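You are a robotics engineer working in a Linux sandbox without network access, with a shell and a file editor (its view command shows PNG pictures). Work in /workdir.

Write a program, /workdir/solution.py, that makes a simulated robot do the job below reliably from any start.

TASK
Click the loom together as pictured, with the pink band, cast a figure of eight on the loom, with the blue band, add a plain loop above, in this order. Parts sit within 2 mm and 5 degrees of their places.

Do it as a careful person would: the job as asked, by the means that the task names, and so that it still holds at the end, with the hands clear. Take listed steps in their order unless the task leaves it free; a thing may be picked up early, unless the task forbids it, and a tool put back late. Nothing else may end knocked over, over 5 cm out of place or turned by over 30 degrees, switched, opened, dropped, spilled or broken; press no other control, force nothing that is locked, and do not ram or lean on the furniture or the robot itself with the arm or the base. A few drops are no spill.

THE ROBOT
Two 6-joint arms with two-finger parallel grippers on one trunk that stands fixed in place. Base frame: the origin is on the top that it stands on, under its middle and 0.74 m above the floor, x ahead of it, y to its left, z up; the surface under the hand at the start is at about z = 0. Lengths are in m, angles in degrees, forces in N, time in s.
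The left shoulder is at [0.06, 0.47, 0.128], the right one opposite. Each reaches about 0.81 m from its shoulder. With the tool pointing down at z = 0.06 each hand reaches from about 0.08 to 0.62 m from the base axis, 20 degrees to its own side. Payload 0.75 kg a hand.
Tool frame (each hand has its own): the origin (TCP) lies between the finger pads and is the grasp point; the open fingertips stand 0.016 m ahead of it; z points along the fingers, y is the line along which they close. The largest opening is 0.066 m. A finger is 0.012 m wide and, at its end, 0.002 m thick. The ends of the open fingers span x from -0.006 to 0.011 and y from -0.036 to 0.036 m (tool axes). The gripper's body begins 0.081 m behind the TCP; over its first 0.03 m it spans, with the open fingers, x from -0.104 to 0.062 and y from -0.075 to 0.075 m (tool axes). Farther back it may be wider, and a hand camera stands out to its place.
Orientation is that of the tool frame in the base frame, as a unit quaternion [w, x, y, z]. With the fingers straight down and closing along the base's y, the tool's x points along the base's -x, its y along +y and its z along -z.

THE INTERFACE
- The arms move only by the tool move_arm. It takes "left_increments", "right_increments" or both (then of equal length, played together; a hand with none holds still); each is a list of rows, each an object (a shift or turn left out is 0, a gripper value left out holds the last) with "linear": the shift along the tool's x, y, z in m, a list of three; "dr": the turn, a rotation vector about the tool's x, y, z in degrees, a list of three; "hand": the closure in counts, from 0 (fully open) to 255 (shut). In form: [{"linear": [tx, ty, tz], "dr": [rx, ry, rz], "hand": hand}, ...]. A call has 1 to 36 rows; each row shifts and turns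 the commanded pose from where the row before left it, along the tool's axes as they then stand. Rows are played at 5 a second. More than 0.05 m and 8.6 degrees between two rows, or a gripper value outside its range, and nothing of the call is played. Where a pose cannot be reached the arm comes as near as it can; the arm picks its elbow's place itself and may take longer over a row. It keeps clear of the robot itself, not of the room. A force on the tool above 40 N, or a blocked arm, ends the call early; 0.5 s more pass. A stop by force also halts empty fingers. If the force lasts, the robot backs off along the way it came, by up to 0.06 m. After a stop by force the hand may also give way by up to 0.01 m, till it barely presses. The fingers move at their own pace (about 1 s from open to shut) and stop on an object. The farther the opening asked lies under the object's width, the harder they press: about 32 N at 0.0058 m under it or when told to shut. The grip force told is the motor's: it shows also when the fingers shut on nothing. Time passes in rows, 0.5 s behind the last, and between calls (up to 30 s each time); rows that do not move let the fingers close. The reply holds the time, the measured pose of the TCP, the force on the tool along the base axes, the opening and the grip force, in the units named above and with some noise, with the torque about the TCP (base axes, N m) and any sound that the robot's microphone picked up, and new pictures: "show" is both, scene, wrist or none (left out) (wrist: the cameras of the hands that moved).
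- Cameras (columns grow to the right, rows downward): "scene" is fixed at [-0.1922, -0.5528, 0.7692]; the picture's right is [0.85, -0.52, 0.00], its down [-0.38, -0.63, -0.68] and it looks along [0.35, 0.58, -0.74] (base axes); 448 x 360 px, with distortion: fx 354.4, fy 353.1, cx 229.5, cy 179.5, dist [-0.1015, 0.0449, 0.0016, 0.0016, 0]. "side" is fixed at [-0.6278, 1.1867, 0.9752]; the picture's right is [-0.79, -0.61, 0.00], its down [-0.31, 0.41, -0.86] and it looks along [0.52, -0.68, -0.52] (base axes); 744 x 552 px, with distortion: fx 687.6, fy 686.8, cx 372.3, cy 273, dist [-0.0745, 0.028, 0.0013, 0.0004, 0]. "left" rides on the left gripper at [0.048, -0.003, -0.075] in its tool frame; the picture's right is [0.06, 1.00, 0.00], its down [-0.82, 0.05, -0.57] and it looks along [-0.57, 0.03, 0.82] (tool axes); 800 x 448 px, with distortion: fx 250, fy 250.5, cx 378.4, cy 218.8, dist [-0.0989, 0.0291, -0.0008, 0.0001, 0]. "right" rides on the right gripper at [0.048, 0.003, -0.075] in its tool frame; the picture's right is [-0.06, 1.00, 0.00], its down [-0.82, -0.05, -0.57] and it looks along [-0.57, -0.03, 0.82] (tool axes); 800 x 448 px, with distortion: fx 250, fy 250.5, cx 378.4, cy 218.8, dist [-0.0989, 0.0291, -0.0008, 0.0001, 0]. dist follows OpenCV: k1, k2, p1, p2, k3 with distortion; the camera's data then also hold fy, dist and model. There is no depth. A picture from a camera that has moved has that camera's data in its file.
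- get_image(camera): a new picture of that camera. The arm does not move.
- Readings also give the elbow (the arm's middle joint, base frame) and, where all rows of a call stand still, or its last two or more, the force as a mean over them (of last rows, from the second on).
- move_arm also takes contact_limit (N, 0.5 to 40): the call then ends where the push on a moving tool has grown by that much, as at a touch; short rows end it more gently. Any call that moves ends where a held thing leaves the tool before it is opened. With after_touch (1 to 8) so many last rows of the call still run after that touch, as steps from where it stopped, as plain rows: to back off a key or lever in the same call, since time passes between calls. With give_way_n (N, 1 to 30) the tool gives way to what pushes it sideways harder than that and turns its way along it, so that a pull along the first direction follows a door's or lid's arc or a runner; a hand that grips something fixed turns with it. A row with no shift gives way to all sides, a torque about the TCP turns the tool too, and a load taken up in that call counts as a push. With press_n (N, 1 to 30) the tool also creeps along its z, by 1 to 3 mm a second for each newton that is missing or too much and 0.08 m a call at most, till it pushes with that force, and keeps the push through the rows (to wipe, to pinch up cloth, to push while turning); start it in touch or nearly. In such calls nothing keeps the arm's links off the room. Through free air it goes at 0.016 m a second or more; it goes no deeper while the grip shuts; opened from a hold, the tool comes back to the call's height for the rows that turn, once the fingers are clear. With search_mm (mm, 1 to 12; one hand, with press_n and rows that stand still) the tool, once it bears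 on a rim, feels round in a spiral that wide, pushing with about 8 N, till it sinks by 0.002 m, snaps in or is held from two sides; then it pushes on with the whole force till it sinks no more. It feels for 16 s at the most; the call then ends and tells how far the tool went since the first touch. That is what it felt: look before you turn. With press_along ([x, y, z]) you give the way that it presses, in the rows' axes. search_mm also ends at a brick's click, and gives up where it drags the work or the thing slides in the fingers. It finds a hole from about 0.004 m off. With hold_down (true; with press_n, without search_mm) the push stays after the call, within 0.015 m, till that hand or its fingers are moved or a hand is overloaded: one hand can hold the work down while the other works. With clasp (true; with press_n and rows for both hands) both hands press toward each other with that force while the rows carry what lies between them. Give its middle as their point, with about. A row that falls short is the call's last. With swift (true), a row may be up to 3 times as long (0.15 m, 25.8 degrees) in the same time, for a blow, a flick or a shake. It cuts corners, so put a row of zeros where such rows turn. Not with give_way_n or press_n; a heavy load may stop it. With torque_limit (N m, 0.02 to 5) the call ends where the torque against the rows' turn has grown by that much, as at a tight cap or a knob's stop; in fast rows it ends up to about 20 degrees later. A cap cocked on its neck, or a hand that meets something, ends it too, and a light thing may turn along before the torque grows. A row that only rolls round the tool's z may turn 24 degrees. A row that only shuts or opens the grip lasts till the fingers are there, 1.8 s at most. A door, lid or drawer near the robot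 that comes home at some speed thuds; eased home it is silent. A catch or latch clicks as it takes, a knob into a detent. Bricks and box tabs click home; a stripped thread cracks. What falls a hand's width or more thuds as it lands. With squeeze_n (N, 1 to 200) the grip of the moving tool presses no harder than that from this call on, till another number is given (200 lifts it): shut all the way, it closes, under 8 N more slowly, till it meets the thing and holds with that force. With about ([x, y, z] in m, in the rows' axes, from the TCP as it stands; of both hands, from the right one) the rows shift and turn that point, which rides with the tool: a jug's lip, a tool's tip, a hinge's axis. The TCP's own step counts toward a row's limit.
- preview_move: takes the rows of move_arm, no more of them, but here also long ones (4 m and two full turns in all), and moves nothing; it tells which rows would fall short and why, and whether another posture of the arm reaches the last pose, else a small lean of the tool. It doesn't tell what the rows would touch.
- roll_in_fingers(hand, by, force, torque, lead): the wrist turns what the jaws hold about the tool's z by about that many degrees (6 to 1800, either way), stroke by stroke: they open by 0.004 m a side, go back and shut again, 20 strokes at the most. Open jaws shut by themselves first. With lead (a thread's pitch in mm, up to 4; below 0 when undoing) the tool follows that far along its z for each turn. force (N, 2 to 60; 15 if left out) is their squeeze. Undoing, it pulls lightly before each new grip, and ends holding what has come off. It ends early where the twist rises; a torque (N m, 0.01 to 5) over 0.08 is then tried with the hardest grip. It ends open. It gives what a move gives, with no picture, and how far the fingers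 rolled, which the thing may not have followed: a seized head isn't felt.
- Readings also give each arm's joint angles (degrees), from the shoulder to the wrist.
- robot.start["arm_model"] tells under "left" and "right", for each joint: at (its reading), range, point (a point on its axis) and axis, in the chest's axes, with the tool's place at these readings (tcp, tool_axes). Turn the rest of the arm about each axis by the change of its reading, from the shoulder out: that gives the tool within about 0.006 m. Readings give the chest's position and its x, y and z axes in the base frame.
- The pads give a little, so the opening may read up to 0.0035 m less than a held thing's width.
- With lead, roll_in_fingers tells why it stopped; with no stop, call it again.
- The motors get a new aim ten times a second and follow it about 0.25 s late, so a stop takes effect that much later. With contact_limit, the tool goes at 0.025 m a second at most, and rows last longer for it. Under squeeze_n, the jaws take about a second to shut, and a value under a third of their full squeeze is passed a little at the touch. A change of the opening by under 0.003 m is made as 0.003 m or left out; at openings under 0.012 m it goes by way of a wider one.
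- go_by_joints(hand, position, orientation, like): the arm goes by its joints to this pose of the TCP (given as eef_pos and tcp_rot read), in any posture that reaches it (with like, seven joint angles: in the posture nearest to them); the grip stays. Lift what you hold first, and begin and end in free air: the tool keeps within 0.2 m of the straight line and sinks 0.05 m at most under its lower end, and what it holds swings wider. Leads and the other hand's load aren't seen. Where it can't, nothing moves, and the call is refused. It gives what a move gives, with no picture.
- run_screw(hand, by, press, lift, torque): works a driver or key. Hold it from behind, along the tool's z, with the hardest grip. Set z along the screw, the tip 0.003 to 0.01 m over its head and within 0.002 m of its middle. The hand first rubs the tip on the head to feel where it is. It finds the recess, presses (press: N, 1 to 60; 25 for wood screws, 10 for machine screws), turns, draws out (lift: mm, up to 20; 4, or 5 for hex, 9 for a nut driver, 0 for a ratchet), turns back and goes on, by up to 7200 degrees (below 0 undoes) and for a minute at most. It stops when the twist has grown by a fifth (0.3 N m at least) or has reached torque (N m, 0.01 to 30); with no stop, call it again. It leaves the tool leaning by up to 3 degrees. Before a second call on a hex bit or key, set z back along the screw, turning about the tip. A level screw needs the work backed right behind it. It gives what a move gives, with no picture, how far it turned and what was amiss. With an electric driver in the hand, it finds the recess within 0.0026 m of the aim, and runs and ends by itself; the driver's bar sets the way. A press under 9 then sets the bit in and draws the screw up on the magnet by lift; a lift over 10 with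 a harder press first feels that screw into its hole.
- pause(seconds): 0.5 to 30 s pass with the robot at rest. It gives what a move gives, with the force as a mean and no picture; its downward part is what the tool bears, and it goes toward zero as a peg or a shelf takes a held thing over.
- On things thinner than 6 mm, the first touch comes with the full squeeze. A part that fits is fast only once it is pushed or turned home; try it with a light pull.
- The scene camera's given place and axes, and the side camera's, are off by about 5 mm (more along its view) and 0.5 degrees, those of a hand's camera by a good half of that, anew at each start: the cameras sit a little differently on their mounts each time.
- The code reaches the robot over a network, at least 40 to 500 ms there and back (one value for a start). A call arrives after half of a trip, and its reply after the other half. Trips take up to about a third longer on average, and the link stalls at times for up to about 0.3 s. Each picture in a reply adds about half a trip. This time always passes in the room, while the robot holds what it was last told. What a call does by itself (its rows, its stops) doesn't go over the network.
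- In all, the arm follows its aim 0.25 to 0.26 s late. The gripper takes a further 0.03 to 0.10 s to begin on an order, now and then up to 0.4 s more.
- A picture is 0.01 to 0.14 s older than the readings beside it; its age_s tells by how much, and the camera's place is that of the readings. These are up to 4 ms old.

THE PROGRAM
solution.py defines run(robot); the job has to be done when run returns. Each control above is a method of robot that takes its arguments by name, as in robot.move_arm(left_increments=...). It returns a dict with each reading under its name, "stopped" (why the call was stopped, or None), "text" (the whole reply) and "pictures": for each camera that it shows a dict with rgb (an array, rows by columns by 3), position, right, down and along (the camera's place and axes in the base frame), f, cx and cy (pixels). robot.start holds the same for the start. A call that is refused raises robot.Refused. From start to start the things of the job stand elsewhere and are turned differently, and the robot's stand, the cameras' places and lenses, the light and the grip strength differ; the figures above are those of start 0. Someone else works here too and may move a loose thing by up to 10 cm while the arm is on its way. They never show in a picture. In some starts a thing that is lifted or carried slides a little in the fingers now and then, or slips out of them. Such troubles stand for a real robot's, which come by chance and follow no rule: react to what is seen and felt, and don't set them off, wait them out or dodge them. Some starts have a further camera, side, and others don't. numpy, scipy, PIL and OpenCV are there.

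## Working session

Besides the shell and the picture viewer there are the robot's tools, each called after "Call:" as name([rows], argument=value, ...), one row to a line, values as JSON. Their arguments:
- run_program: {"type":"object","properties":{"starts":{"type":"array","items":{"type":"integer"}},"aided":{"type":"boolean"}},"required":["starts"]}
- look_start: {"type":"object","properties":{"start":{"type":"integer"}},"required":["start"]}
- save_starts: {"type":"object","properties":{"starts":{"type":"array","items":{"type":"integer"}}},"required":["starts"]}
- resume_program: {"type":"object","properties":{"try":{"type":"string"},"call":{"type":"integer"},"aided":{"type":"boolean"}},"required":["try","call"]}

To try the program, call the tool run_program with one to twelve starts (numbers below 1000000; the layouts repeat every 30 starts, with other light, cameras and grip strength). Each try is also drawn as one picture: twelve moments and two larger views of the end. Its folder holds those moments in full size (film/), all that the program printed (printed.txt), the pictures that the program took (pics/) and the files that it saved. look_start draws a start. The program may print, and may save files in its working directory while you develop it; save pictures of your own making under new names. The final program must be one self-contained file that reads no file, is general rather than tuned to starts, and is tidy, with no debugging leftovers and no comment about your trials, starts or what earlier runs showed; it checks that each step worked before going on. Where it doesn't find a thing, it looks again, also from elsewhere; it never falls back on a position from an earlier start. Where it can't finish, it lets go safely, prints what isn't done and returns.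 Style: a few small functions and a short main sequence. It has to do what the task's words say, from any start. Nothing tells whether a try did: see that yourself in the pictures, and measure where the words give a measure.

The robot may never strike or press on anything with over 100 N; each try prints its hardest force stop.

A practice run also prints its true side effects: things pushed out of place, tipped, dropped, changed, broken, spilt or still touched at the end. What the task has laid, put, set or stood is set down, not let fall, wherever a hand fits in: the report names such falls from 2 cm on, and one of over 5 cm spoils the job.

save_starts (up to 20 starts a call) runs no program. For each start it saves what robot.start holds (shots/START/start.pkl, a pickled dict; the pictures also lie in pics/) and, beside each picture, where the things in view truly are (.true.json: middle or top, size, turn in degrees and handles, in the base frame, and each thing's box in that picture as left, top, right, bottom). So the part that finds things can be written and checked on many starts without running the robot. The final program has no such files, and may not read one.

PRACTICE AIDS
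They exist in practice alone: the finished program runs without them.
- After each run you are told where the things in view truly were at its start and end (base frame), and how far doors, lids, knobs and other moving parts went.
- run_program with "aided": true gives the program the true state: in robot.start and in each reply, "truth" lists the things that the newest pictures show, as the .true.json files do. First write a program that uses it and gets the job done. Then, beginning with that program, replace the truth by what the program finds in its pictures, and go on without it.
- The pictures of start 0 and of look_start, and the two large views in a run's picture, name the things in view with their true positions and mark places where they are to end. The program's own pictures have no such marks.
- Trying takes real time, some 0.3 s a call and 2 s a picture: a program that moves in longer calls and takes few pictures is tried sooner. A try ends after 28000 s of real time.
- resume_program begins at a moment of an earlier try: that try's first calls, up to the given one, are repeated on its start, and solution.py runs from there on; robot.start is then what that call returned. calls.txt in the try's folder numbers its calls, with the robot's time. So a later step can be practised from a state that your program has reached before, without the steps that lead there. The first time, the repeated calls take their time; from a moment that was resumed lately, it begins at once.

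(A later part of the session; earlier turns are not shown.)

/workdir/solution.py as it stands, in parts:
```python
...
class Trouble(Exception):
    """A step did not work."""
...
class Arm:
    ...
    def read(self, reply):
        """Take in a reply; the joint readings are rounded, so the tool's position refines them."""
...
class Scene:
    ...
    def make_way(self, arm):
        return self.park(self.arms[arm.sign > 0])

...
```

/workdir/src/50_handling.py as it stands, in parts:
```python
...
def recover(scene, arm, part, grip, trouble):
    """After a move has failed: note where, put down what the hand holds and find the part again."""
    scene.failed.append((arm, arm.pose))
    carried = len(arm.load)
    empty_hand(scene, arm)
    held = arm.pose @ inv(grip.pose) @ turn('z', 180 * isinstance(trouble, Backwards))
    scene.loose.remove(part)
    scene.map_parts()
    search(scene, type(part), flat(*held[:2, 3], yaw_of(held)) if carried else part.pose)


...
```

View /workdir/runs/089_start173/film.png

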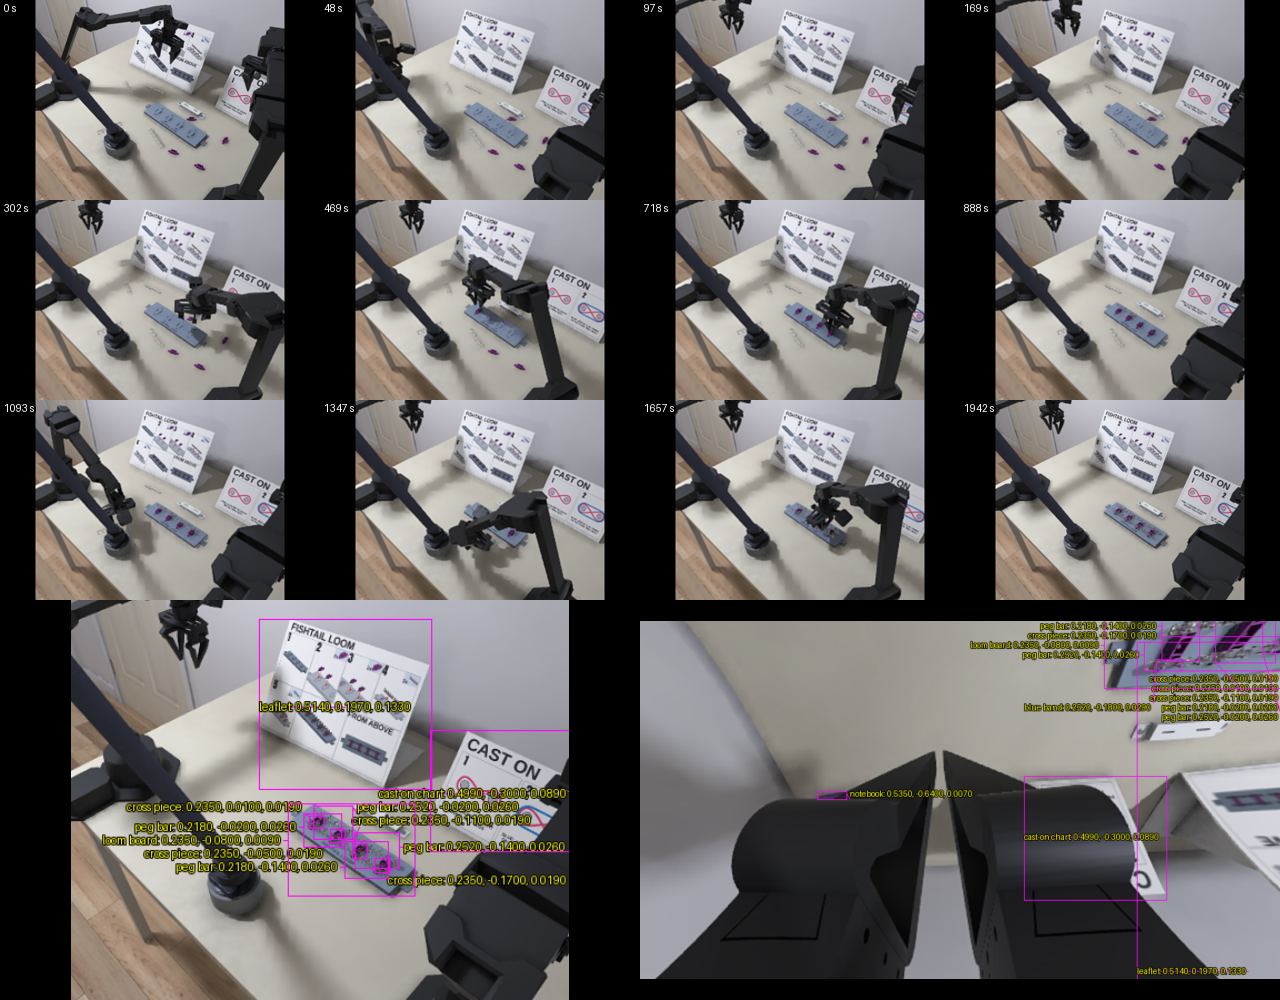

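```bash
cd /workdir && sed -n 1,420p solution.py
```

```text
"""Click a band loom together and cast two bands on it.

The arms first calibrate themselves on the loom board.  After that every part is
found with a hand camera, measured again in the fingers, and checked once it is set.
Poses are 4x4 matrices in the base frame; lengths are metres and angles degrees.
"""
import re
from collections import namedtuple
from contextlib import suppress
from functools import cached_property, lru_cache
from itertools import islice, product

import cv2
import numpy as np
from numpy.linalg import inv, norm
from scipy import ndimage
from scipy.optimize import least_squares
from scipy.spatial.transform import Rotation

MM = 0.001
UNITS = np.array([MM] * 3 + [np.pi / 180] * 3)


class Trouble(Exception):
    """A step did not work."""


class Backwards(Trouble):
    """The held part points the other way than it was taken to."""


# ---------------------------------------------------------------- geometry

def shift(x=0.0, y=0.0, z=0.0):
    pose = np.eye(4)
    pose[:3, 3] = x, y, z
    return pose


def turn(axis, degrees):
    i, j = {'x': (1, 2), 'y': (2, 0), 'z': (0, 1)}[axis]
    pose = np.eye(4)
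    pose[i, i] = pose[j, j] = np.cos(np.radians(degrees))
    pose[j, i] = np.sin(np.radians(degrees))
    pose[i, j] = -pose[j, i]
    return pose


def nudge(step):
    """The pose of a step of three shifts (mm) and a rotation vector (degrees)."""
    step = np.asarray(step, float) * UNITS
    pose = shift(*step[:3])
    pose[:3, :3] = cv2.Rodrigues(step[3:])[0]
    return pose


def step_between(a, b):
    """The step, in the axes of a, that leads from a to b."""
    pose = inv(a) @ b
    return np.r_[pose[:3, 3], Rotation.from_matrix(pose[:3, :3]).as_rotvec()] / UNITS


def carry(pose, points):
    return np.asarray(points, float) @ pose[:3, :3].T + pose[:3, 3]


def flat(x, y, yaw, z=0.0):
    return shift(x, y, z) @ turn('z', yaw)


def yaw_of(pose):
    return np.degrees(np.arctan2(pose[1, 0], pose[0, 0]))


def wrap(degrees):
    return (degrees + 180) % 360 - 180


DOWN = turn('y', 180)


# ---------------------------------------------------------------- pictures

# Silhouette edges of one finger near its tip: two ends and the outward side (tool axes, mm).
FINGER_EDGES = np.array([[[9.0, 1.5, 16.0], [14.34, 12.34, -10.0], [1, 1, 0]],
                         [[-1.44, -0.03, 16.0], [-16.0, 4.02, -24.0], [0, -1, 0]]]) * MM


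class View:
    """A hand camera's picture and where it was taken from."""

    def __init__(self, arm, picture):
        self.arm, self.joints, self.width = arm, arm.joints.copy(), arm.width
        self.picture = picture['rgb']
        self.matrix = np.array([[picture['f'], 0, picture['cx']],
                                [0, picture.get('fy', picture['f']), picture['cy']], [0, 0, 1]])
        self.dist = np.array(picture.get('dist', np.zeros(5)), float)
        self.pose = arm.pose @ arm.mount

    @property
    def rgb(self):
        return np.float32(self.picture)

    def project(self, points, pose=None):
        local = carry(inv(self.pose if pose is None else pose), points)
        depth = np.maximum(local[..., 2], 1e-3)
        x, y = np.clip(local[..., 0] / depth, -3, 3), np.clip(local[..., 1] / depth, -3, 3)
        k1, k2, p1, p2, k3 = self.dist
        r = x * x + y * y
        gain = 1 + r * (k1 + r * (k2 + r * k3))
        bent = np.stack([x * gain + 2 * p1 * x * y + p2 * (r + 2 * x * x),
                         y * gain + p1 * (r + 2 * y * y) + 2 * p2 * x * y], -1)
        return bent * self.matrix[[0, 1], [0, 1]] + self.matrix[:2, 2]

    def on_plane(self, pixels, height):
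        """Where the rays through these pixels meet a level plane."""
        rays = cv2.undistortPointsIter(np.array(pixels, float).reshape(-1, 1, 2), self.matrix, self.dist,
                                       None, None, (cv2.TERM_CRITERIA_COUNT, 30, 0)).reshape(-1, 2)
        rays = np.c_[rays, np.ones(len(rays))] @ self.pose[:3, :3].T
        return self.pose[:3, 3] + rays * (height - self.pose[2, 3]) / np.minimum(rays[:, 2:], -1e-3)

    def tints(self, rgb=None):
        """How much bluer and how much more magenta than the table each pixel is."""
        red, green, blue = np.moveaxis(np.log((self.rgb if rgb is None else rgb) + 4), -1, 0)
        return blue - red - self.arm.table_tint[0], (red + blue) / 2 - green - self.arm.table_tint[1]

    @cached_property
    def free(self):
        """The pixels that the hand's own fingers do not cover."""
        rows, columns = self.picture.shape[:2]
        hidden = np.zeros((rows, columns), np.uint8)
        (tip, outer, _), (heel, inner, _) = FINGER_EDGES
        for side in (-1, 1):
            points = (np.array([inner, heel, tip * [0.8, 0, 1.05], outer]) + [0, self.width / 2, 0]) * [1, side, 1]
            a, b, c, d = self.project(points, self.arm.mount)
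            border = columns * (side > 0)
            outline = [a + (a - b) * 3, a, b, c, d, [border, d[1] - 15], [border, 2 * rows]]
            cv2.fillPoly(hidden, [np.int32(outline)], 1)
        return np.float32(1 - cv2.dilate(hidden, np.ones((7, 7), np.uint8)))

    @cached_property
    def grain(self):
        """Each pixel's edge as a vector at twice the angle of its normal, longer (up to 1) the clearer it is."""
        down, right = np.gradient(cv2.GaussianBlur(np.log(self.rgb.mean(-1) + 8), (0, 0), 0.65))
        power = down ** 2 + right ** 2
        gain = cv2.erode(self.free, np.ones((3, 3))) / (power + 6 * np.median(power) + 1e-9)
        return np.float32(np.dstack([right ** 2 - down ** 2, 2 * right * down]) * gain[..., None])

    @cached_property
    def sparkle(self):
        """Fine detail, which gives a clear bar away on the plain table."""
        grey = cv2.GaussianBlur(self.rgb.mean(-1), (0, 0), 0.7)
        plain = np.float32(cv2.medianBlur(np.uint8(grey), 7))
        detail = abs(grey - plain)
        return cv2.GaussianBlur(np.clip(20 * (detail - 2 * np.median(detail) - 0.5) / (plain + 20), 0, 1), (0, 0), 1)


def sample(image, pixels):
    """An image's values at rows of pixels; they are 0 outside it."""
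    pixels = np.float32(pixels)
    return cv2.remap(image, pixels[..., 0], pixels[..., 1], cv2.INTER_LINEAR)


def find_edges(view, pose, points, tangents, outward, reach, judge):
    """Search across projected model edges for the step that judge(colours) describes.

    judge gives a level that is high inside, and which samples may be inside and outside.
    """
    pixels = view.project(points, pose)
    along = view.project(points + 1e-4 * tangents, pose) - pixels
    normals = along[:, ::-1] * [1, -1] / (norm(along, axis=1, keepdims=True) + 1e-12)
    normals *= np.sign(((view.project(points + 1e-4 * outward, pose) - pixels) * normals).sum(1))[:, None]
    steps = np.arange(-reach - 3, reach + 3.1, 0.5)
    level, inside, outside = judge(sample(view.rgb, pixels[:, None] + steps[:, None] * normals[:, None]))
    drop = (level[:, 4:-8] - level[:, 8:-4]) * (inside[:, :-12] & outside[:, 12:])
    best, rows = drop.argmax(1), np.arange(len(points))
    ramp = level[rows[:, None], best[:, None] + np.arange(13)]
    share = np.clip((ramp - ramp[:, -1:]) / (ramp[:, :1] - ramp[:, -1:] + 1e-9), 0, 1)
    found = pixels + normals * (steps[best] + 0.5 * (share.sum(1) - 0.5))[:, None]
    good = (drop[rows, best] > 0.08) & (found > 6).all(1) & (found < np.array(view.picture.shape[1::-1]) - 6).all(1)
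    return points[good], found[good], normals[good]


def fit_camera(view, start, hinge, doubt, reaches, outline, judge):
    """The camera pose that lays outline(pose) on the picture's edges, its information and the edges' count.

    The fit steps from start about the frame hinge, by about as much as doubt allows.
    """
    def posed(step):
        return hinge @ nudge(step) @ inv(hinge) @ start

    step, information, count = np.zeros(6), np.zeros((6, 6)), 0
    prior = np.diag(1 / np.asarray(doubt, float) ** 2)
    for reach in reaches:
        points, tangents, outward = outline(posed(step))
        if len(points):
            points, found, normals = find_edges(view, posed(step), points, tangents, outward, reach, judge)
        if len(points) < 10:
            return start, np.zeros((6, 6)), 0
        for _ in range(3):
            miss = [((view.project(points, posed(step + change)) - found) * normals).sum(1)
                    for change in np.r_[np.zeros((1, 6)), np.eye(6) * 0.01]]
            slope = (np.array(miss[1:]) - miss[0]) / 0.01
            weight = 1 / ((reach / 4) ** 2 + miss[0] ** 2)
            information = slope * weight @ slope.T
            step = step - np.linalg.solve(information + prior, slope * weight @ miss[0] + prior @ step)
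        count = int((abs(miss[0]) < 1).sum())
    return posed(step), information, count


def fit_fingers(view, start):
    """The camera's pose in the tool frame, from the outline of the fingers."""
    points, tangents, outward = [], [], []
    for a, b, out in FINGER_EDGES:
        for mirror in ([1, 1, 1], [1, -1, 1]):
            for t in np.linspace(0.08, 1, 20):
                points.append((a + t * (b - a) + [0, view.width / 2, 0]) * mirror)
                tangents.append((b - a) / norm(b - a) * mirror)
                outward.append(out / MM * mirror)

    def judge(colours):
        light = colours.mean(-1)
        return -light / 200, light < 85, light > 95

    model = np.array(points), np.array(tangents), np.array(outward)
    return fit_camera(view, start, start, [3, 3, 5, 0.5, 0.5, 0.5], (30, 15, 8, 4, 2, 2), lambda _: model, judge)


BOARD_HALF = np.array([0.0421, 0.1402])
BOARD_TOP, BOARD_ROUNDING = 0.01, 0.0027


def fit_board(view, start, doubt, reaches):
    """The camera's pose in the board's frame, from the board's outline."""
    def outline(pose):
        points, tangents, outward = [], [], []
        for axis, (across, along) in enumerate((np.eye(3)[:2], np.eye(3)[1::-1])):
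            spots = np.arange(4 * MM - BOARD_HALF[1 - axis], BOARD_HALF[1 - axis] - 3 * MM, 2 * MM)
            spots = spots[abs(spots) > 15 * MM * axis]
            for side in (-1, 1):
                slant = np.arctan2(BOARD_HALF[axis] - side * pose[axis, 3], pose[2, 3] - BOARD_TOP)
                inset, drop = BOARD_ROUNDING * (1 - np.array([np.cos(slant), np.sin(slant)]))
                inset, height = (inset, BOARD_TOP - drop) if slant > 0 else (0.7 * MM, 0.5 * MM)
                edge = side * across * (BOARD_HALF[axis] - inset) + [0, 0, height]
                points += list(edge + spots[:, None] * along)
                tangents += [along] * len(spots)
                outward += [side * across] * len(spots)
        return np.array(points), np.array(tangents), np.array(outward)

    def judge(colours):
        blue, magenta = view.tints(colours)
        light = colours.mean(-1)
        plain = abs(magenta) < 0.2
        return blue, (blue > 0.28) & plain & (light > 30), (blue < 0.14) & plain & (light > 50)

    return fit_camera(view, start, start, doubt, reaches, outline, judge)


# ---------------------------------------------------------------- the parts as they look

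def mirrored(corners):
    """Corners (mm) and their mirror images in x and y."""
    return np.concatenate([np.array(corners, float) * [x, y, 1] for x in (-1, 1) for y in (-1, 1)]) * MM


def circle(x, radius, z, count=12):
    angles = np.linspace(0, 2 * np.pi, count, endpoint=False)
    return np.c_[x + radius * np.cos(angles), radius * np.sin(angles), np.full(count, z)] * MM


# A cross piece as convex solids: tabs, floor, box, side walls and studs.
STUD = 16.2
CROSS_SLABS = [([(21.35, 2.7), (18.6, 4.5)], 0.7), ([(14.2, 4.5), (10.6, 7)], 0.7), ([(8.3, 7)], 8.85)]
CROSS_SOLIDS = ([mirrored([(x, y, z) for x, y in corners for z in (0, top)]) for corners, top in CROSS_SLABS]
                + [mirrored([(10.6, 0.7, 0), (10.6, 0.7, 8.85)]) + [0, y * MM, 0] for y in (-6.3, 6.3)]
                + [np.r_[circle(x, 2.9, 0.7), circle(x, 2.9, 4.9), circle(x, 1.55, 7.4)] for x in (-STUD, STUD)])


def silhouette(view, pose, solids):
    """Points on the visible outline of a union of convex solids, with tangents and outward sides."""
    outlines = [solid[cv2.convexHull(np.float32(view.project(solid, pose)), returnPoints=False)[:, 0]]
                for solid in solids]
    hulls = [np.float32(view.project(corners, pose)) for corners in outlines]
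    rows = []
    for corners, own in zip(outlines, hulls):
        for a, b in zip(corners, np.roll(corners, -1, 0)):
            count = int(norm(b - a) / (0.7 * MM)) + 1
            points = a + (np.arange(count)[:, None] + 0.5) / count * (b - a)
            rows += [(point, (b - a) / norm(b - a), (point - corners.mean(0)) / MM)
                     for point, pixel in zip(points, view.project(points, pose))
                     if all(cv2.pointPolygonTest(hull, pixel, True) < 0.05 for hull in hulls if hull is not own)]
    rows = np.array(rows)
    return rows[sample(view.free, view.project(rows[:, 0], pose)[None])[0] > 0.99].transpose(1, 0, 2)


def purple(colours):
    """How purple colours are: about 0.4 to 1 on a cross piece and 0 beside it."""
    red, green, blue = np.moveaxis(colours, -1, 0)
    return (np.minimum(red, blue) - green) / (colours.max(-1) + 10)


def fit_cross(view, guess, doubt, reaches=(16, 8, 4, 2, 2)):
    """A cross piece's pose from its outline, or None."""
    def judge(colours):
        red, green, blue = np.moveaxis(colours, -1, 0)
        return ((red + blue) / 2 - green) / 60, purple(colours) > 0.2, purple(colours) < 0.12

    camera, _, count = fit_camera(view, inv(guess) @ view.pose, np.eye(4), doubt, reaches,
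                                  lambda pose: silhouette(view, pose, CROSS_SOLIDS), judge)
    return view.pose @ inv(camera) if count > 40 else None


def painted(view, pose, solids):
    """The pixels that convex solids cover."""
    mask = np.zeros(view.picture.shape[:2], np.uint8)
    for solid in solids:
        cv2.fillConvexPoly(mask, cv2.convexHull(np.int32(view.project(carry(pose, solid)).round())), 1)
    return mask > 0


def purple_patches(view, known):
    """Labels of the purple patches in a picture, and -1 round the cross pieces at these known poses."""
    colour = purple(cv2.blur(view.rgb, (3, 3)))
    mask = ndimage.binary_closing(ndimage.binary_propagation(colour > 0.25, mask=colour > 0.1), np.ones((3, 3)))
    taken = painted(view, np.eye(4), [carry(pose, mirrored([(24, 10, -2), (24, 10, 12)]))
                                      for pose in known if carry(inv(view.pose), pose[:3, 3])[2] > 0.04])
    return np.where(taken, -1, ndimage.label(ndimage.binary_fill_holes(mask & ~taken))[0])


def spot_crosses(view, patches, height):
    """Level frames in the middles of the cross pieces that a picture shows whole, were they at this height."""
    inside = ndimage.binary_erosion(view.free, iterations=2)
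    places = []
    for rows, columns in ndimage.value_indices(np.maximum(patches, 0), ignore_value=0).values():
        if 40 < len(rows) < 12000 and inside[rows, columns].all():
            spots = view.on_plane(np.c_[columns, rows], height)[:, :2]
            spread, axes = np.linalg.eigh(np.cov(spots.T))
            if 8 * MM < np.sqrt(spread[1]) < 15 * MM and 2 * MM < np.sqrt(abs(spread[0])) < 8 * MM:
                places.append(flat(*spots.mean(0), np.degrees(np.arctan2(axes[1, 1], axes[0, 1])), height))
    return places


# A peg bar as upright cylinders (mm): place along it, radius, bottom and top.
PEGS, PEG_TOP, BORE = np.arange(-50, 51, 20), 23.0, 3.0
BAR_CYLINDERS = np.array([(x, 4.4, 1.5 * (abs(x) == 30), 8.5) for x in range(-50, 51, 10)]
                         + [(x, *size) for x in PEGS for size in ((2.6, 8.5, 21), (3.3, 21, PEG_TOP))])
ON_ITS_SIDE = shift(0, 11.5 * MM, 4.5 * MM) @ turn('x', 92)


def bar_edges(eye):
    """Points and tangents of the edges that a bar shows to an eye in its frame; those seen through it are left out."""
    rows = []
    for x, radius, bottom, top in BAR_CYLINDERS:
        rims = [(radius, bottom), (radius, top)] + [(BORE, bottom), (BORE, top)] * (x not in PEGS)
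        rows += [(point, np.cross([0, 0, 1], point - [x * MM, 0, 0]))
                 for size, z in rims for point in circle(x, size, z, 24) if z < 20 or point[0] / MM < x + 1]
        across = np.cross([0, 0, 1], eye - [x * MM, 0, 0])
        rows += [(np.array([x, 0, z]) * MM + side * radius * MM * across / norm(across), [0, 0, MM])
                 for side in (-1, 1) for z in np.arange(bottom + 0.5, top)]
    points, tangents = np.transpose(rows, (1, 0, 2))
    toward = (eye - points) / norm(eye - points, axis=1)[:, None]
    rays = points[:, None] / MM + np.arange(0.5, 30)[:, None] * toward[:, None]
    seen = np.ones(len(points), bool)
    for x, radius, bottom, top in BAR_CYLINDERS:
        off = np.hypot(rays[..., 0] - x, rays[..., 1])
        in_wall = (off < radius - 0.1) & (off > (BORE + 0.1) * (x not in PEGS))
        seen &= ~(in_wall & (rays[..., 2] > bottom) & (rays[..., 2] < top)).any(1)
    return np.array([points[seen], tangents[seen]])


def edge_match(view, pose, edges, steps, blur=0.9):
    """How well the picture's grain runs along a model's edges (0 to 1), for each of these steps from its pose."""
    points, tangents = edges[:, ::int(blur / 0.5)]
    along = view.project(carry(pose, points + 0.05 * tangents)) - view.project(carry(pose, points))
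    right, down = (along / norm(along, axis=1, keepdims=True)).T
    steps = np.asarray(steps) * UNITS
    moved = points @ Rotation.from_rotvec(steps[:, 3:]).as_matrix().transpose(0, 2, 1) + steps[:, None, :3]
    grain = np.dstack([cv2.GaussianBlur(view.grain, (0, 0), blur), view.free])
    found = sample(grain, view.project(moved, inv(pose) @ view.pose))
    match = found[..., 0] * (down ** 2 - right ** 2) - found[..., 1] * 2 * right * down
    return match.sum(1) / np.maximum(found[..., 2].sum(1), 0.4 * len(points))


def peg_contrast(view, pose):
    """How much more fine detail a picture shows on a bar's pegs than between them (up to 1)."""
    stems = np.array([[[x + aside, 0, z] for aside in (-2, 0, 2) for z in np.linspace(13, PEG_TOP, 9)] for x in PEGS])
    pixels = [view.project(carry(pose, (stems + [off, 0, 0]) * MM)) for off in (0, -10, 10)]
    seen = np.min([sample(view.free, places).mean(1) for places in pixels], 0)
    on, before, behind = (sample(view.sparkle, places).mean(1) @ seen for places in pixels)
    between = (before + behind) / 2
    return (on - between) / (on + between + 0.1 * max(seen.sum(), 2))


def fit_bar(views, guess, doubt, span=60):
    """How much a bar stands out near a guess, and the pose at which its edges lie best on those of these pictures.

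    As its barrels look alike, it is also tried shifted along itself by up to span mm.
    """
    def match(pose, steps, blur=0.9):
        return np.mean([edge_match(view, pose, own, steps, blur) for view, own in zip(views, edges)], 0)

    edges = [bar_edges(inv(guess)[:3] @ view.pose[:, 3]) for view in views]
    random, doubt = np.random.default_rng(0), np.asarray(doubt, float)
    steps = random.normal(size=(3000, 6)) * doubt
    for blur, spread in ((1.6, 0.8), (1.2, 0.4), (0.9, 0.2), (0.9, 0.1), (0.9, 0)):
        best = steps[np.argsort(0.002 * ((steps / doubt) ** 2).sum(1) - match(guess, steps, blur))[:20]]
        scatter = np.minimum(spread * np.r_[1, 1, 1, 5, 1, 1], doubt / 2)
        steps = np.r_[best, np.repeat(best, 12, 0) + random.normal(size=(240, 6)) * scatter]
    pose = guess @ nudge(best[0])
    shifts = np.arange(-span, span + 1, 10)
    here, *beside = (match(pose, np.outer(shifts + off, np.eye(6)[0])) for off in (0, -5, 5))
    pegs = 0.22 * np.mean([[peg_contrast(view, pose @ shift(along * MM)) for along in shifts] for view in views], 0)
    best = np.argmax(here + pegs - 0.0004 * abs(shifts))
    return (here - np.mean(beside, 0) + pegs)[best], pose @ shift(shifts[best] * MM)


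def gap_ahead(view, pose):
    """How much better the nearest peg's top, a ring with a gap, fits a bar at this pose than one turned round.

    A gap that opens toward the bar's end shows more plainly, so more is asked of it.  NaN if the peg is out of view.
```

```bash
cd /workdir && cat src/70_main.py && cat src/60_bands.py | grep -v '#DBG'
```

```text
# ---------------------------------------------------------------- the job

JOB = ([('cross piece %d' % (n + 1), fill_seat, Cross, flat(0, y, 0, SEAT)) for n, y in enumerate(SEATS)]
       + [('peg bar %d' % (n + 1), fill_seat, Bar, flat(x, y, -90, SEAT))
          for n, (x, y) in enumerate(((ROW, 0.06), (ROW, -0.06), (-ROW, 0.06), (-ROW, -0.06)))]
       + [('the pink figure of eight', cast, PINK), ('the blue loop', cast, BLUE)])


def run(robot):
    scene, left = Scene(robot), list(JOB)
    try:
        survey = scene.prepare()
        for kind in (Cross, Bar):
            if STATE: left = left[scene.done:]; break  #DBG
            search(scene, kind, scene.board @ kind.rests[0], survey)
        say('found', [(p.name[0], p.middle * 1e3) for p in scene.loose])  #DBG
        while left:
            scene.done = len(JOB) - len(left); checkpoint(scene, 'before ' + left[0][0])  #DBG
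            _, step, *details = left[0]
            step(scene, *details)
            left.pop(0)
    except (Trouble, robot.Refused) as trouble:
        print('Stopped, as %s. Not done: %s.' % (trouble, ', '.join(name for name, *_ in left)))
    for arm in scene.arms[::-1]:
        with suppress(Trouble, robot.Refused):
            if len(arm.load):
                empty_hand(scene, arm)
            scene.park(arm)


# ---------------------------------------------------------------- the bands

# How a band shows in a picture's tints, whether it is crossed, and how far down the pegs it goes (mm).
Band = namedtuple('Band', 'name shade crossed depth')
PINK = Band('pink band', lambda blue, magenta: np.minimum(-blue / 0.3, magenta / 0.5), True, 11)
BLUE = Band('blue band', lambda blue, magenta: np.minimum((blue - 0.55) / 0.4, (0.25 - magenta) / 0.2), False, 6)
RING, RING_MIDDLE, PINCH = 8.3 * MM, 15 * MM, 3.7 * MM
SEAT, ROW = 13.6 * MM, 16.7 * MM


class Missing(Trouble):
    """A band is not where it should be."""


def band_colour(view, band, points):
    """How clearly a picture shows the band's colour at these rows of points: 1 fully, 0 hardly, less not at all."""
    return sample(np.float32(np.clip(band.shade(*view.tints()), -1.5, 1)), view.project(points))


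def pinch(scene, arm, ring, yaws=(90, -90), heights=(0, 0.05)):
    """A tool pose at the top of a standing ring, whose axis is its frame's x; yaws of 90 take it by its faces."""
    for bend, lean, yaw in product((60, 45, 30), (0, 12, 24, 36, -12, -24), yaws):
        pose = ring @ turn('x', lean) @ shift(z=RING - PINCH) @ turn('z', yaw) @ DOWN @ shift(*-TIP)
        if all(scene.allows(arm, shift(z=z) @ pose, margin=4) for z in heights) and arm.solve(pose)[2] > bend:
            return shift(z=heights[0]) @ pose
    raise Trouble('the band stand is out of reach')


def find_ring(view, band, ring, along):
    """The frame of the ring whose upper half a picture shows in the stand, up to so many mm along it from a guess."""
    arc = carry(turn('y', 90), circle(0, 7.9, 0, 40)[10:31])
    places = np.mgrid[-5:5.1:0.25, -along:along + 0.1:0.5, :1].reshape(3, -1).T * MM
    scores = band_colour(view, band, carry(ring, places[:, None] + arc)).mean(1)
    scores -= np.median(scores)
    if scores.max() < 0.3:
        raise Missing('the %s was not seen in the stand' % band.name)
    return ring @ shift(*places[scores > 0.85 * scores.max()].mean(0))


def take_band(scene, arm, band, first_look):
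    """Find a band in the stand by its colour, from its side and then edge on; pinch its top and lift it out."""
    ring, arm.load = scene.board @ shift(STAND, 0, RING_MIDDLE), NOTHING
    for yaws, height, along in ((*first_look, 45), ((90, -90), 0.025, 0)):
        scene.travel(arm, pinch(scene, arm, ring, yaws, [height]), opening=0.03)
        ring = find_ring(arm.look(), band, ring, along)
    arm.grip(0.014)
    descend(arm, pinch(scene, arm, ring))
    arm.grip(0)
    arm.load = TIP[None] + [0, 0, 2 * RING]
    rise(arm, 0.04)


class Casting:
    """The last two pegs of a row: one hand casts on them, leaning outward, while the other watches along the row.

    Places are in mm from the top of the inner peg: x toward the outer peg, y aside and z up.
    """

    def __init__(self, scene, arm, row, lean, spin, twist):
        self.scene, self.arm, self.watcher = scene, arm, scene.arms[arm.sign > 0]
        self.pegs = scene.board @ flat(row, 0.09 * arm.sign, 90 * arm.sign, SEAT + PEG_TOP * MM)
        self.lean, self.spin, self.twist = lean, spin, twist

    def tool(self, x, y, z, twisted):
        place = shift(x * MM, y * MM, z * MM)
        return self.pegs @ place @ self.lean @ turn('z', 90 + self.spin + twisted * self.twist) @ DOWN @ shift(*-TIP)

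    def is_possible(self):
        stops = [(3, 30, 0), (40, 20, 0), (40, -12, 0), (21, 2, 0.33)]
        stops += [(x, z, 1 - roll) for x, z, roll in stops[::-1]]
        poses = [self.tool(x, 0, z, roll) for x, z, roll in stops]
        return (all(self.scene.allows(self.arm, pose, margin=4) for pose in poses)
                and abs(np.diff([self.arm.solve(pose)[5] for pose in poses])).max() < 90
                and self.viewpoint() is not None and self.scene.permits(self.arm, poses))

    def viewpoint(self):
        """A pose of the watching hand with its camera over the row, clear of the casting hand."""
        sights = carry(self.pegs, np.array([[x, y, 0] for x in (-10, 28) for y in (-10, 10)]) * MM)
        hull = np.r_[HAND_HULL, finger_points(FULL_OPEN)]
        for back, tilt, yaw in product((0.03, 0.045, 0.06), (20, 35, 50, 5), (180, 160, 200, 135, 225, 90, 270)):
            eye = shift(-back, 0, 0.11) @ turn('y', -tilt) @ turn('z', yaw) @ DOWN
            place = eye @ shift(*-self.watcher.mount[:3, 3])
            if (carry(place, hull)[:, 0].max() < -0.015 and self.scene.allows(self.watcher, self.pegs @ place, 0.02, 4)
                    and self.watcher.sees(self.pegs @ place, sights).all()):
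                return self.pegs @ place
        return None

    def steer(self, stops, within=1.0):
        for stop in stops:
            self.arm.move(self.tool(*stop), stride=0.005)
            self.arm.settle(self.tool(*stop), within, max(within, 1.0), 4)

    def sides(self, view, band, x, z):
        """How far the band reaches toward -y and +y where it passes a place along the row; zeros if it does not."""
        points = np.moveaxis(np.mgrid[x - 0.5:x + 0.6:0.5, -15:15:0.2, z:z + 0.5][..., 0], 0, -1)
        colour = band_colour(view, band, carry(self.pegs, points * MM)).clip(0).mean(0)
        asides = points[0, colour > max(0.2, 0.4 * colour.max()), 1]
        return asides[[0, -1]] * [-1, 1] if len(asides) else np.zeros(2)

    def centred(self, sides, lever):
        """The y for the fingertips that centres a band with these sides, if they move lever times as far as it."""
        return carry(inv(self.pegs) @ self.arm.pose, TIP)[1] / MM + lever * (sides[0] - sides[1]) / 2

    def is_hooked(self, view, band, z):
        """Whether the band passes round the inner peg, and crosses itself beyond it if it should."""
        widths = np.array([self.sides(view, band, x, z).sum() for x in range(5, 15)])
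        arcs = np.array([circle(0, 3.4, height, 24)[8:17] for height in np.arange(0, -16, -0.5)])
        behind = band_colour(view, band, carry(self.pegs, arcs)).clip(0).mean(1).max()
        if band.crossed:
            return behind > 0.2 and ((widths > 0) & (widths < 3.8)).any()
        return np.sort(widths)[1] > 7.5

    def is_on(self, band):
        """Whether the band lies round both pegs; in doubt, the board is sighted for another look."""
        z = -0.8 * band.depth
        for _ in range(2):
            view = sight_board(self.scene, self.watcher)
            sides = self.sides(view, band, 15.5, z)
            if self.is_hooked(view, band, z) and sides.min() > 1.8 and sides.sum() > 6:
                return True
        return False

    def draw_out(self, band, before, after):
        """Hang the held ring on the inner peg, roll the hand and stretch the ring past the outer peg."""
        self.steer([(3, 0, 30, before), (3, 0, 14, before)])
        sides = self.sides(sight_board(self.scene, self.watcher), band, -2, 9)
        if not sides.any():
            raise Missing('the %s was not seen in the fingers' % band.name)
        aside = self.centred(sides, 1) * (sides.sum() > 10)
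        rolls = np.linspace(before, after, 4 if band.crossed else 1)
        self.steer([(1, aside, 3, before), (10, aside / 2, 3, before), *((18, 0, 4, roll) for roll in rolls),
                    (27, 0, 3.5, after)], 1.2)

    def sink(self, x, y, depth, roll):
        """Lower the fingertips behind the outer peg, swaying the lower strand and then the upper one off its cap.

        Tells whether they got down.
        """
        for sway, z in ((0.4, 2.5), (0.4, -1), (0.4, -3), (-2.3, -3.5), (2.3, -5), (0, -depth / 2 - 3), (0, -depth)):
            self.steer([(x, y + sway * (2 * roll - 1), z, roll)], 0.75)
            if self.arm.force[2] > 2 * TOUCH:
                return False
        return True

    def lower(self, band, roll):
        """Centre the stretched band and lower it over the outer peg; tells whether it went round both."""
        x, bias = 27.0, 0.0
        for _ in range(4):
            view = self.watcher.look()
            sides = self.sides(view, band, 20, 2)
            if sides.sum() < 7 or not self.sides(view, band, 3.5, -3).any():
                return False
            y = self.centred(sides, 1.35) + bias
            if self.sink(x, y, band.depth, roll):
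                view = self.watcher.look()
                sides = self.sides(view, band, 17, -0.8 * band.depth)
                if sides.min() > 3.1:
                    return self.is_hooked(view, band, -0.8 * band.depth)
                bias += 0.7 * np.sign(sides[0] - sides[1])
            else:
                x += 1.5
            self.steer([(x, y, 2.5, roll)])
        return False

    def slip_off(self, aside, z, roll, by):
        """Go aside and roll that way, by so much or as far as the wrist can, so that a band is pulled off a corner."""
        for share in (1, 0.8, 0.6, 0.4, 0.2, 0):
            stop = 33, aside, z, roll + np.sign(aside) * share * by
            pose = self.tool(*stop)
            if self.scene.allows(self.arm, pose, 0.008) and abs(self.arm.solve(pose) - self.arm.joints)[5] < 100:
                break
        self.steer([stop], 2.0)

    def release(self, band, roll):
        """Open the fingers and draw them back; a band that clings to a corner of theirs is slipped off it."""
        self.arm.grip(0.004)
        self.arm.load = NOTHING
        for aside, by in ((8, 0.25), (11, 0.33), (14, 0.42), (14, 0.5)):
            self.steer([(37, 0, -band.depth, roll)], 2.0)
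            sides = self.sides(self.watcher.look(), band, 31, -band.depth)
            if not sides.any():
                break
            self.slip_off(aside if sides[0] > sides[1] else -aside, -max(band.depth, 9), roll, by)
        self.steer([(40, 0, 20, roll)], 3.0)

    def lay(self, band):
        """Cast the band that the hand holds, and let go of it; every third attempt starts from the other roll."""
        self.scene.travel(self.arm, self.tool(3, 0, 30, 0))
        sight_board(self.scene, self.arm)
        self.scene.travel(self.watcher, self.viewpoint(), opening=FULL_OPEN)
        for before in (0, 0, 1) * 3:
            after = before ^ band.crossed
            self.draw_out(band, before, after)
            if self.lower(band, after):
                return self.release(band, after)
            self.steer([(28, 0, 4, after), (24, 0, 30, after)], 2.0)
        raise Trouble('the %s did not go round the pegs' % band.name)


def choose_casting(scene):
    """The most even way to cast at the loom's right end, where the pegs' caps overhang against the band's pull."""
    leans = [turn('z', heading) @ turn('y', slant) for heading, slant in ((0, 45), (15, 43), (25, 42))]
    turns = (0, -180), (15, -180), (-15, -165), (-15, -150), (30, -180)
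    for lean, (spin, twist), row in product(leans, turns, (ROW, -ROW)):
        casting = Casting(scene, scene.arms[1], row, lean, spin, twist)
        if casting.is_possible():
            return casting
    raise Trouble('no two pegs are within reach')


def cast(scene, band):
    """Take a band from the stand and lay it round the two pegs; if it is missed, look for it from elsewhere."""
    scene.map_parts()
    scene.casting = casting = scene.casting or choose_casting(scene)
    for first_look in (((180, 0), 0.045), ((0, 180), 0.06), ((180, 0), 0.03)):
        with suppress(Missing):
            scene.make_way(casting.arm)
            take_band(scene, casting.arm, band, first_look)
            casting.lay(band)
            if casting.is_on(band):
                return
            raise Trouble('the %s does not lie as it should' % band.name)
    raise Trouble('the %s could not be taken from the stand' % band.name)
```

```bash
cd /workdir && cat src/45_search.py | grep -v '#DBG'; cat tools/build.py
```

```text
# ---------------------------------------------------------------- the parts as they are found and held

# The tool's pose on a part, the opening to come with, the width to expect and the squeeze.
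Grip = namedtuple('Grip', 'pose opening width squeeze')
# About how high a part rests that has fallen on the board.
PERCH = 0.012


def reach_down(lean, yaw):
    """The tool's pose round the lowest point of its fingertips, leaning about the line along which they close."""
    corner = TIP + np.array([(lean != 0) + 4.5 * np.sign(lean), 0, 0]) * MM
    return turn('z', yaw) @ turn('y', -lean) @ DOWN @ shift(*-corner)


def upright(pose):
    return pose[2, 2] > 0.7


def resting(pose, across, spin):
    """The doubt about a part that rests on the table: it may only shift along it and spin."""
    up = abs(pose[2, :3]).round()
    return np.r_[across * (1 - up), spin * up] + 0.02


def best_of(scene, kind, level, raised, least):
    """Of rows of scores and poses, one for each way to lie, the best pose in the best row; None if it scores too low.

    A pose counts unless it is inside the board; in the raised rows, it also has to be off the table.
    """
    def possible(pose):
        middle = kind(pose).middle
        return middle[2] > on_map(scene.fixed, middle[None])[0] - 5 * MM

    def lifted(pose):
        points = carry(pose, kind.hull * [0.9, 0.9, 1])
        sunk = np.minimum(on_map(scene.fixed, points), PERCH) - points[:, 2]
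        return shift(z=np.clip(sunk.max(), 0, 5 * MM)) @ pose

    rows = [[(score, pose) for score, pose in row if pose is not None and possible(pose)] for row in level]
    rows += [[(score, lifted(pose)) for score, pose in row if pose is not None and kind(pose).raised] for row in raised]
    best = max(rows, key=lambda fits: sum(score ** 2 for score, _ in fits))
    score, pose = max(best, key=lambda fit: fit[0], default=(0, None))
    return pose if score > least else None


class Part:
    """A loose or seated part; its frame is in the middle of its underside, with x along it.

    Each kind tells its hull, the poses that it rests in, the grips that seat it (home) or only move it (spare), how
    high over its seat it is lined up (lead_in) and within how many mm (play), the yaws at which it may sit (ways),
    and where the fingertips press it home (crown).
    """

    def __init__(self, pose):
        self.pose = pose

    @property
    def middle(self):
        return carry(self.pose, self.hull.mean(0))

    @property
    def floor(self):
        return carry(self.pose, self.hull)[:, 2].min()

    @property
    def raised(self):
        """Whether one end at least is off the table."""
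        return self.floor + abs(self.pose[2, 0]) * np.ptp(self.hull[:, 0]) > 5 * MM

    def doubt(self):
        return np.array([2, 2, 1.5, 3, 2, 3]) if self.raised else resting(self.pose, 2, 3)

    def backwards(self, view, pose):
        """Whether a picture from over the board shows the part to point the other way than this pose does."""
        return False

    def grips(self, pose):
        """The grips that come from above and do not reach under the part."""
        floor = carry(pose, self.hull)[:, 2].min() - 0.3 * MM
        return [grip for grip in self.home_grips + self.spare_grips if (pose @ grip.pose)[2, 2] < -0.57
                and carry(pose @ grip.pose, finger_points(grip.opening))[:, 2].min() > floor]


def round_cross(roll, depth):
    """A frame rolled about a cross piece's middle line, so many mm beyond it."""
    return shift(z=4.4 * MM) @ turn('x', roll) @ shift(z=-depth * MM)


class Cross(Part):
    name, clear = 'cross piece', False
    hull = mirrored([(x, 7, z) for x in (10, 21) for z in (0, 8.8)])
    rests = [shift(z=height * MM) @ turn('x', roll) @ shift(z=-4.4 * MM)
             for roll, height in ((0, 4.4), (90, 7), (-90, 7), (180, 4.4))]
    home_grips = [Grip(shift(z=5.5 * MM) @ reach_down(0, yaw), 0.026, 0.013, 200) for yaw in (0, 180)]
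    # Leaning, by its sides or its studs.
    spare_grips = [Grip(shift(z=z * MM) @ reach_down(lean, yaw + way), opening, width, 15) for z, way, opening, width
                   in ((1.5, 0, 0.024, 0.013), (1.5, 90, 0.05, 0.04), (6.5, 0, 0.024, 0.013))
                   for lean in (0, 30, -30) for yaw in (0, 180)]
    # By its tabs, at a slant that lets it be tipped over.
    spare_grips += [Grip(round_cross(roll + yaw / 30, depth) @ reach_down(0, yaw), 0.052, 0.04, 15)
                    for depth, rolls in ((4.5, (45, -45)), (1.5, (135, -135))) for roll in rolls for yaw in (90, -90)]
    # By its top and underside, as it lies on a side.
    spare_grips += [Grip(round_cross(roll, 3) @ reach_down(lean, yaw), 0.022, 0.008, 15)
                    for roll in (90, -90) for lean in (0, 30, -30) for yaw in (0, 180)]
    lead_in, play, ways = 3 * MM, 0.9, (0, 180)
    crown, crown_width = (0, 0, 8.85 * MM), 0.016

    @staticmethod
    def fit(view, guess, doubt):
        return fit_cross(view, guess, doubt)

    @staticmethod
    def spot(scene, views):
        """Level frames where these pictures hint at a piece, those seen from nearest first."""
        known = [part.pose for part in scene.parts(Cross)]
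        hints = [(norm((view.pose - place)[:3, 3]), place) for view in views
                 for place in spot_crosses(view, purple_patches(view, known), 4 * MM)]
        hints.sort(key=lambda hint: hint[0])
        return [place for _, place in hints if on_map(scene.fixed, place[None, :3, 3]) < 0.03]

    @staticmethod
    def recognise(scene, views, place):
        """The pose of the piece that these pictures show near a place, on whichever face it lies; or None."""
        def distance(spot):
            return norm((spot - place)[:2, 3])

        def sights(floor):
            for view, patches in pictures:
                spots = sorted(spot_crosses(view, patches, floor + 4 * MM), key=distance)
                yield from ((view, patches, shift(z=-4 * MM) @ spot) for spot in spots[:1] if distance(spot) < 0.045)

        def scored(view, patches, pose):
            if pose is None:
                return 0, None
            model = painted(view, pose, CROSS_SOLIDS) & (patches >= 0)
            seen = np.isin(patches, patches[model]) & (patches > 0)
            return (model & seen).sum() / max((model | seen).sum(), 1), pose

        def on_table(rest):
            for view, patches, spot in sights(0):
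                pose = fit_cross(view, spot @ rest, [8, 8, 8, 2, 2, 2] + resting(rest, 0, 8))
                if pose is not None:
                    pose = fit_cross(view, flat(*Cross(pose).middle[:2], yaw_of(pose)) @ rest, resting(rest, 5, 5))
                yield scored(view, patches, pose)

        def on_board(roll, start):
            pose = start @ round_cross(roll, 4.4)
            for view, patches, _ in perched * 3:
                pose = None if pose is None else fit_cross(view, pose, [2, 2, 2, 5, 5, 6])
                yield scored(view, patches, pose)

        pictures = [(view, purple_patches(view, [part.pose for part in scene.parts(Cross)])) for view in views]
        perched = list(sights(PERCH + 3 * MM)) if scene.near_board(place[:3, 3]) else []
        level = [list(on_table(rest)) for rest in Cross.rests]
        raised = [list(on_board(roll, spot))[-len(perched):]
                  for roll in (0, 20, -20, 90, -90, 180) for _, _, spot in perched]
        return best_of(scene, Cross, level, raised, 0.76)


class Bar(Part):
    name, clear = 'peg bar', True
    hull = mirrored([(x, 4.4, z) for x in (10, 32, 54) for z in (0, PEG_TOP)])
    rests = [ON_ITS_SIDE, ON_ITS_SIDE @ turn('z', 180), np.eye(4)]
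    home_grips = [Grip(shift(z=2 * MM) @ reach_down(0, yaw), 0.022, 0.008, 200) for yaw in (0, 180)]
    # Round two neighbouring pegs, with the fingers' lowest point on the table as the bar lies.
    spare_grips = [Grip(inv(rest) @ shift(x * MM, -y * MM, 0.5 * MM) @ reach_down(lean, yaw), 0.034, 0.025, 15)
                   for rest in rests[:2]
                   for slants in (((47, 90, 4.5), (-42, -90, 4.5), (0, 90, 4.5), (0, -90, 6.5)), ((-15, 90, 4.5),))
                   for x in (0, -20, 20, -40, 40) for lean, yaw, y in slants]
    lead_in, play, ways = 6.5 * MM, 1.3, (0,)
    crown, crown_width = (10 * MM, 0, PEG_TOP * MM), 0.0

    @staticmethod
    def fit(view, guess, doubt):
        contrast, pose = fit_bar([view], guess, doubt, 10 * (doubt[0] > 3))
        return pose if contrast > 0.14 else None

    def backwards(self, view, pose):
        return gap_ahead(view, pose) < 0

    @staticmethod
    def spot(scene, views):
        """Level frames where these pictures hint at a bar: on the table, the clearest first, then on the loom."""
        def unexplained(view):
            parts = [part for part in scene.parts(Part) if carry(inv(view.pose), part.middle)[2] > 0.08]
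            hulls = [carry(part.pose, part.hull * [1.05, 1.2, 1.05]) for part in parts]
            return view.sparkle * ~painted(view, np.eye(4), hulls)

        unknown = open_table(views) & ~ndimage.binary_dilation(scene.heights > 0)
        combs = spot_combs(mapped(views, lambda view: view.sparkle, 4.5 * MM), unknown, MAP_STEP)
        yield from (flat(*MAP[cell][:2], yaw) for score, cell, yaw in combs
                    if score > 0.1 and any(norm(view.pose[:3, 3] - MAP[cell]) < 0.42 for view in views))
        for view in views[:2] if scene.seated else []:
            combs = spot_combs(mapped([view], unexplained, PERCH + 6 * MM), scene.near_board(MAP), MAP_STEP)
            yield from (flat(*MAP[cell][:2], yaw) for _, cell, yaw in combs[:1])

    @staticmethod
    def recognise(scene, views, place):
        """The pose of the bar that these pictures show near a place, lying or standing; or None.

        Less is asked of a lying bar, which shows more faintly, and more of a pose on which the pictures disagree.
        """
        def on_table(guess):
            fits = [fit_bar([view], guess, resting(guess, 5, 3)) for view in views]
            apart = np.ptp([Bar(pose).middle @ place[:3, 1] for _, pose in fits] or [0]) > 10 * MM
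            return [(score + 0.03 * (not upright(guess)) - 0.05 * apart, pose) for score, pose in fits]

        def on_board(roll):
            fit = 0, place @ shift(z=PERCH + 7 * MM) @ turn('x', roll) @ shift(z=-PEG_TOP / 2 * MM)
            for doubt in ([5, 5, 5, 10, 4, 4], [5, 3, 3, 12, 3, 3], [3, 2, 2, 8, 2, 2]):
                fit = fit_bar(views, fit[1], doubt)
            return [fit] * len(views)

        guesses = [place @ flat(0, aside * MM, yaw) @ ON_ITS_SIDE for aside, yaw in ((0, 0), (0, 180), (14, 180))]
        guesses += [place @ shift(0, aside * MM) for aside in (7, -4)]
        level, raised = [on_table(guess) for guess in guesses], []
        if views and scene.near_board(place[:3, 3]) and best_of(scene, Bar, level, [], 0.33) is None:
            raised = [on_board(roll) for roll in (0, 50, -50, 85, -85, 110, -110)]
        return best_of(scene, Bar, level, raised, 0.2)


def enter_part(scene, kind, pose, last):
    """Enter a part as loose, unless it is known.

    Its ends look alike: it is taken to lie on the side, or else to point the way, that it did in its last pose.
    """
    ways = pose, pose @ turn('z', 180)
    part = kind(max(ways, key=lambda way: 2 * way[2, :2] @ last[2, :2] + way[:3, 0] @ last[:3, 0]))
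    room = np.ptp(kind.hull, axis=0) / 2 + 3 * MM
    if all((abs((part.middle - other.middle) @ other.pose[:3, :3]) > room).any() for other in scene.parts(kind)):
        scene.loose.append(part)
        scene.map_parts()


def follow_hints(scene, kind, views, last, tried):
    """Enter the parts of a kind that these pictures hint at, each once it is recognised in them or in closer ones."""
    half, most = kind.hull[:, :2].max(0) / MM, len(tried) + 8 - len(scene.parts(kind))
    for place in kind.spot(scene, views):
        if all((abs(step_between(other, place)[:2]) > [1.8 * half[0], 16]).any() for other in tried):
            tried.append(place)
            pose = None if kind.clear else kind.recognise(scene, views, place)
            if pose is None or not upright(pose) or scene.near_board(pose[:3, 3]):
                pose = kind.recognise(scene, scene.views_across(place, 0.165, half + 8), place)
            if pose is None and len(tried) <= 4:
                pose = kind.recognise(scene, scene.views_across(place, 0.125, half + 8), place)
            if pose is not None:
                enter_part(scene, kind, pose, last)
        if len(scene.parts(kind)) == 4 or len(tried) == most:
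            break


def search(scene, kind, last, views=()):
    """Find the missing parts of a kind: in these pictures, else round the last pose of one, else outward from there."""
    grid = [np.array(spot) for spot in product((0.0, 0.2, 0.4), (-0.4, -0.2, 0.0, 0.2, 0.4))]
    spots, tried = [last[:2, 3]] + sorted(grid, key=lambda spot: norm(spot - last[:2, 3])), []
    while len(scene.parts(kind)) < 4 and (views or spots):
        follow_hints(scene, kind, views or scene.views_across(flat(*spots.pop(0), 0), 0.25, (60, 60)), last, tried)
        views = ()
import sys,glob,re,base64,zlib
# build.py final | build.py dev [mainfile] [checkpoint.pkl]
mode=sys.argv[1]
parts=sorted(glob.glob('/workdir/src/*.py'))
main=sys.argv[2] if len(sys.argv)>2 and sys.argv[2]!='-' else None
s=''.join(open(p).read() for p in parts)
if mode=='final':
    s=''.join(l for l in s.splitlines(True) if '#DBG' not in l)
    s=re.sub(r'\n{4,}','\n\n\n',s).rstrip()+'\n'
else:
    if main: s+='\n'+open(main).read()
    s+=open('/workdir/dev/hooks.py').read()
    if len(sys.argv)>3:
        s+="\nSTATE=%r\nBASE_CALL=%d\n"%(base64.b64encode(zlib.compress(open(sys.argv[3],'rb').read())).decode(),int(re.findall(r'ck_(\d+)',sys.argv[3])[0]))
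    else: s+="\nSTATE=None\nBASE_CALL=0\n"
import dis,builtins
code=compile(s,'solution.py','exec'); G={}; exec(code,G)
def walk(c):
    for i in dis.get_instructions(c):
        if i.opname=='LOAD_GLOBAL' and i.argval not in G and not hasattr(builtins,i.argval) and i.argval!='SPY': print('UNDEFINED',i.argval,c.co_name)
    for k in c.co_consts:
        if hasattr(k,'co_code'): walk(k)
walk(code)
open('/workdir/solution.py' if mode!='lib' else '/workdir/tools/lib.py','w').write(s)
```

```bash
cd /workdir && python - <<'E'
p='src/50_handling.py'; s=open(p).read()
old='''    """After a move has failed: note where, put down what the hand holds and find the part again."""
'''
assert s.count(old)==1
s=s.replace(old, old+"    print('Trying again, as %s.' % trouble)\n"); open(p,'w').write(s)
p='src/60_bands.py'; s=open(p).read()
old='''        with suppress(Missing):
            scene.make_way(casting.arm)
'''
assert s.count(old)==1
s=s.replace(old,'''        try:
            scene.make_way(casting.arm)
''')
old='''            raise Trouble('the %s does not lie as it should' % band.name)
'''
assert s.count(old)==1
s=s.replace(old, old+'''        except Missing as trouble:
            print('Trying again, as %s.' % trouble)
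''')
open(p,'w').write(s)
E
python tools/build.py final; diff dev/final_089.py solution.py; cp solution.py dev/final_090.py; cp -r src src_bak17; python -c "import solution"
```

```text
1602a1603
>     print('Trying again, as %s.' % trouble)
1859c1860
<         with suppress(Missing):
---
>         try:
1865a1867,1868
>         except Missing as trouble:
>             print('Trying again, as %s.' % trouble)
```

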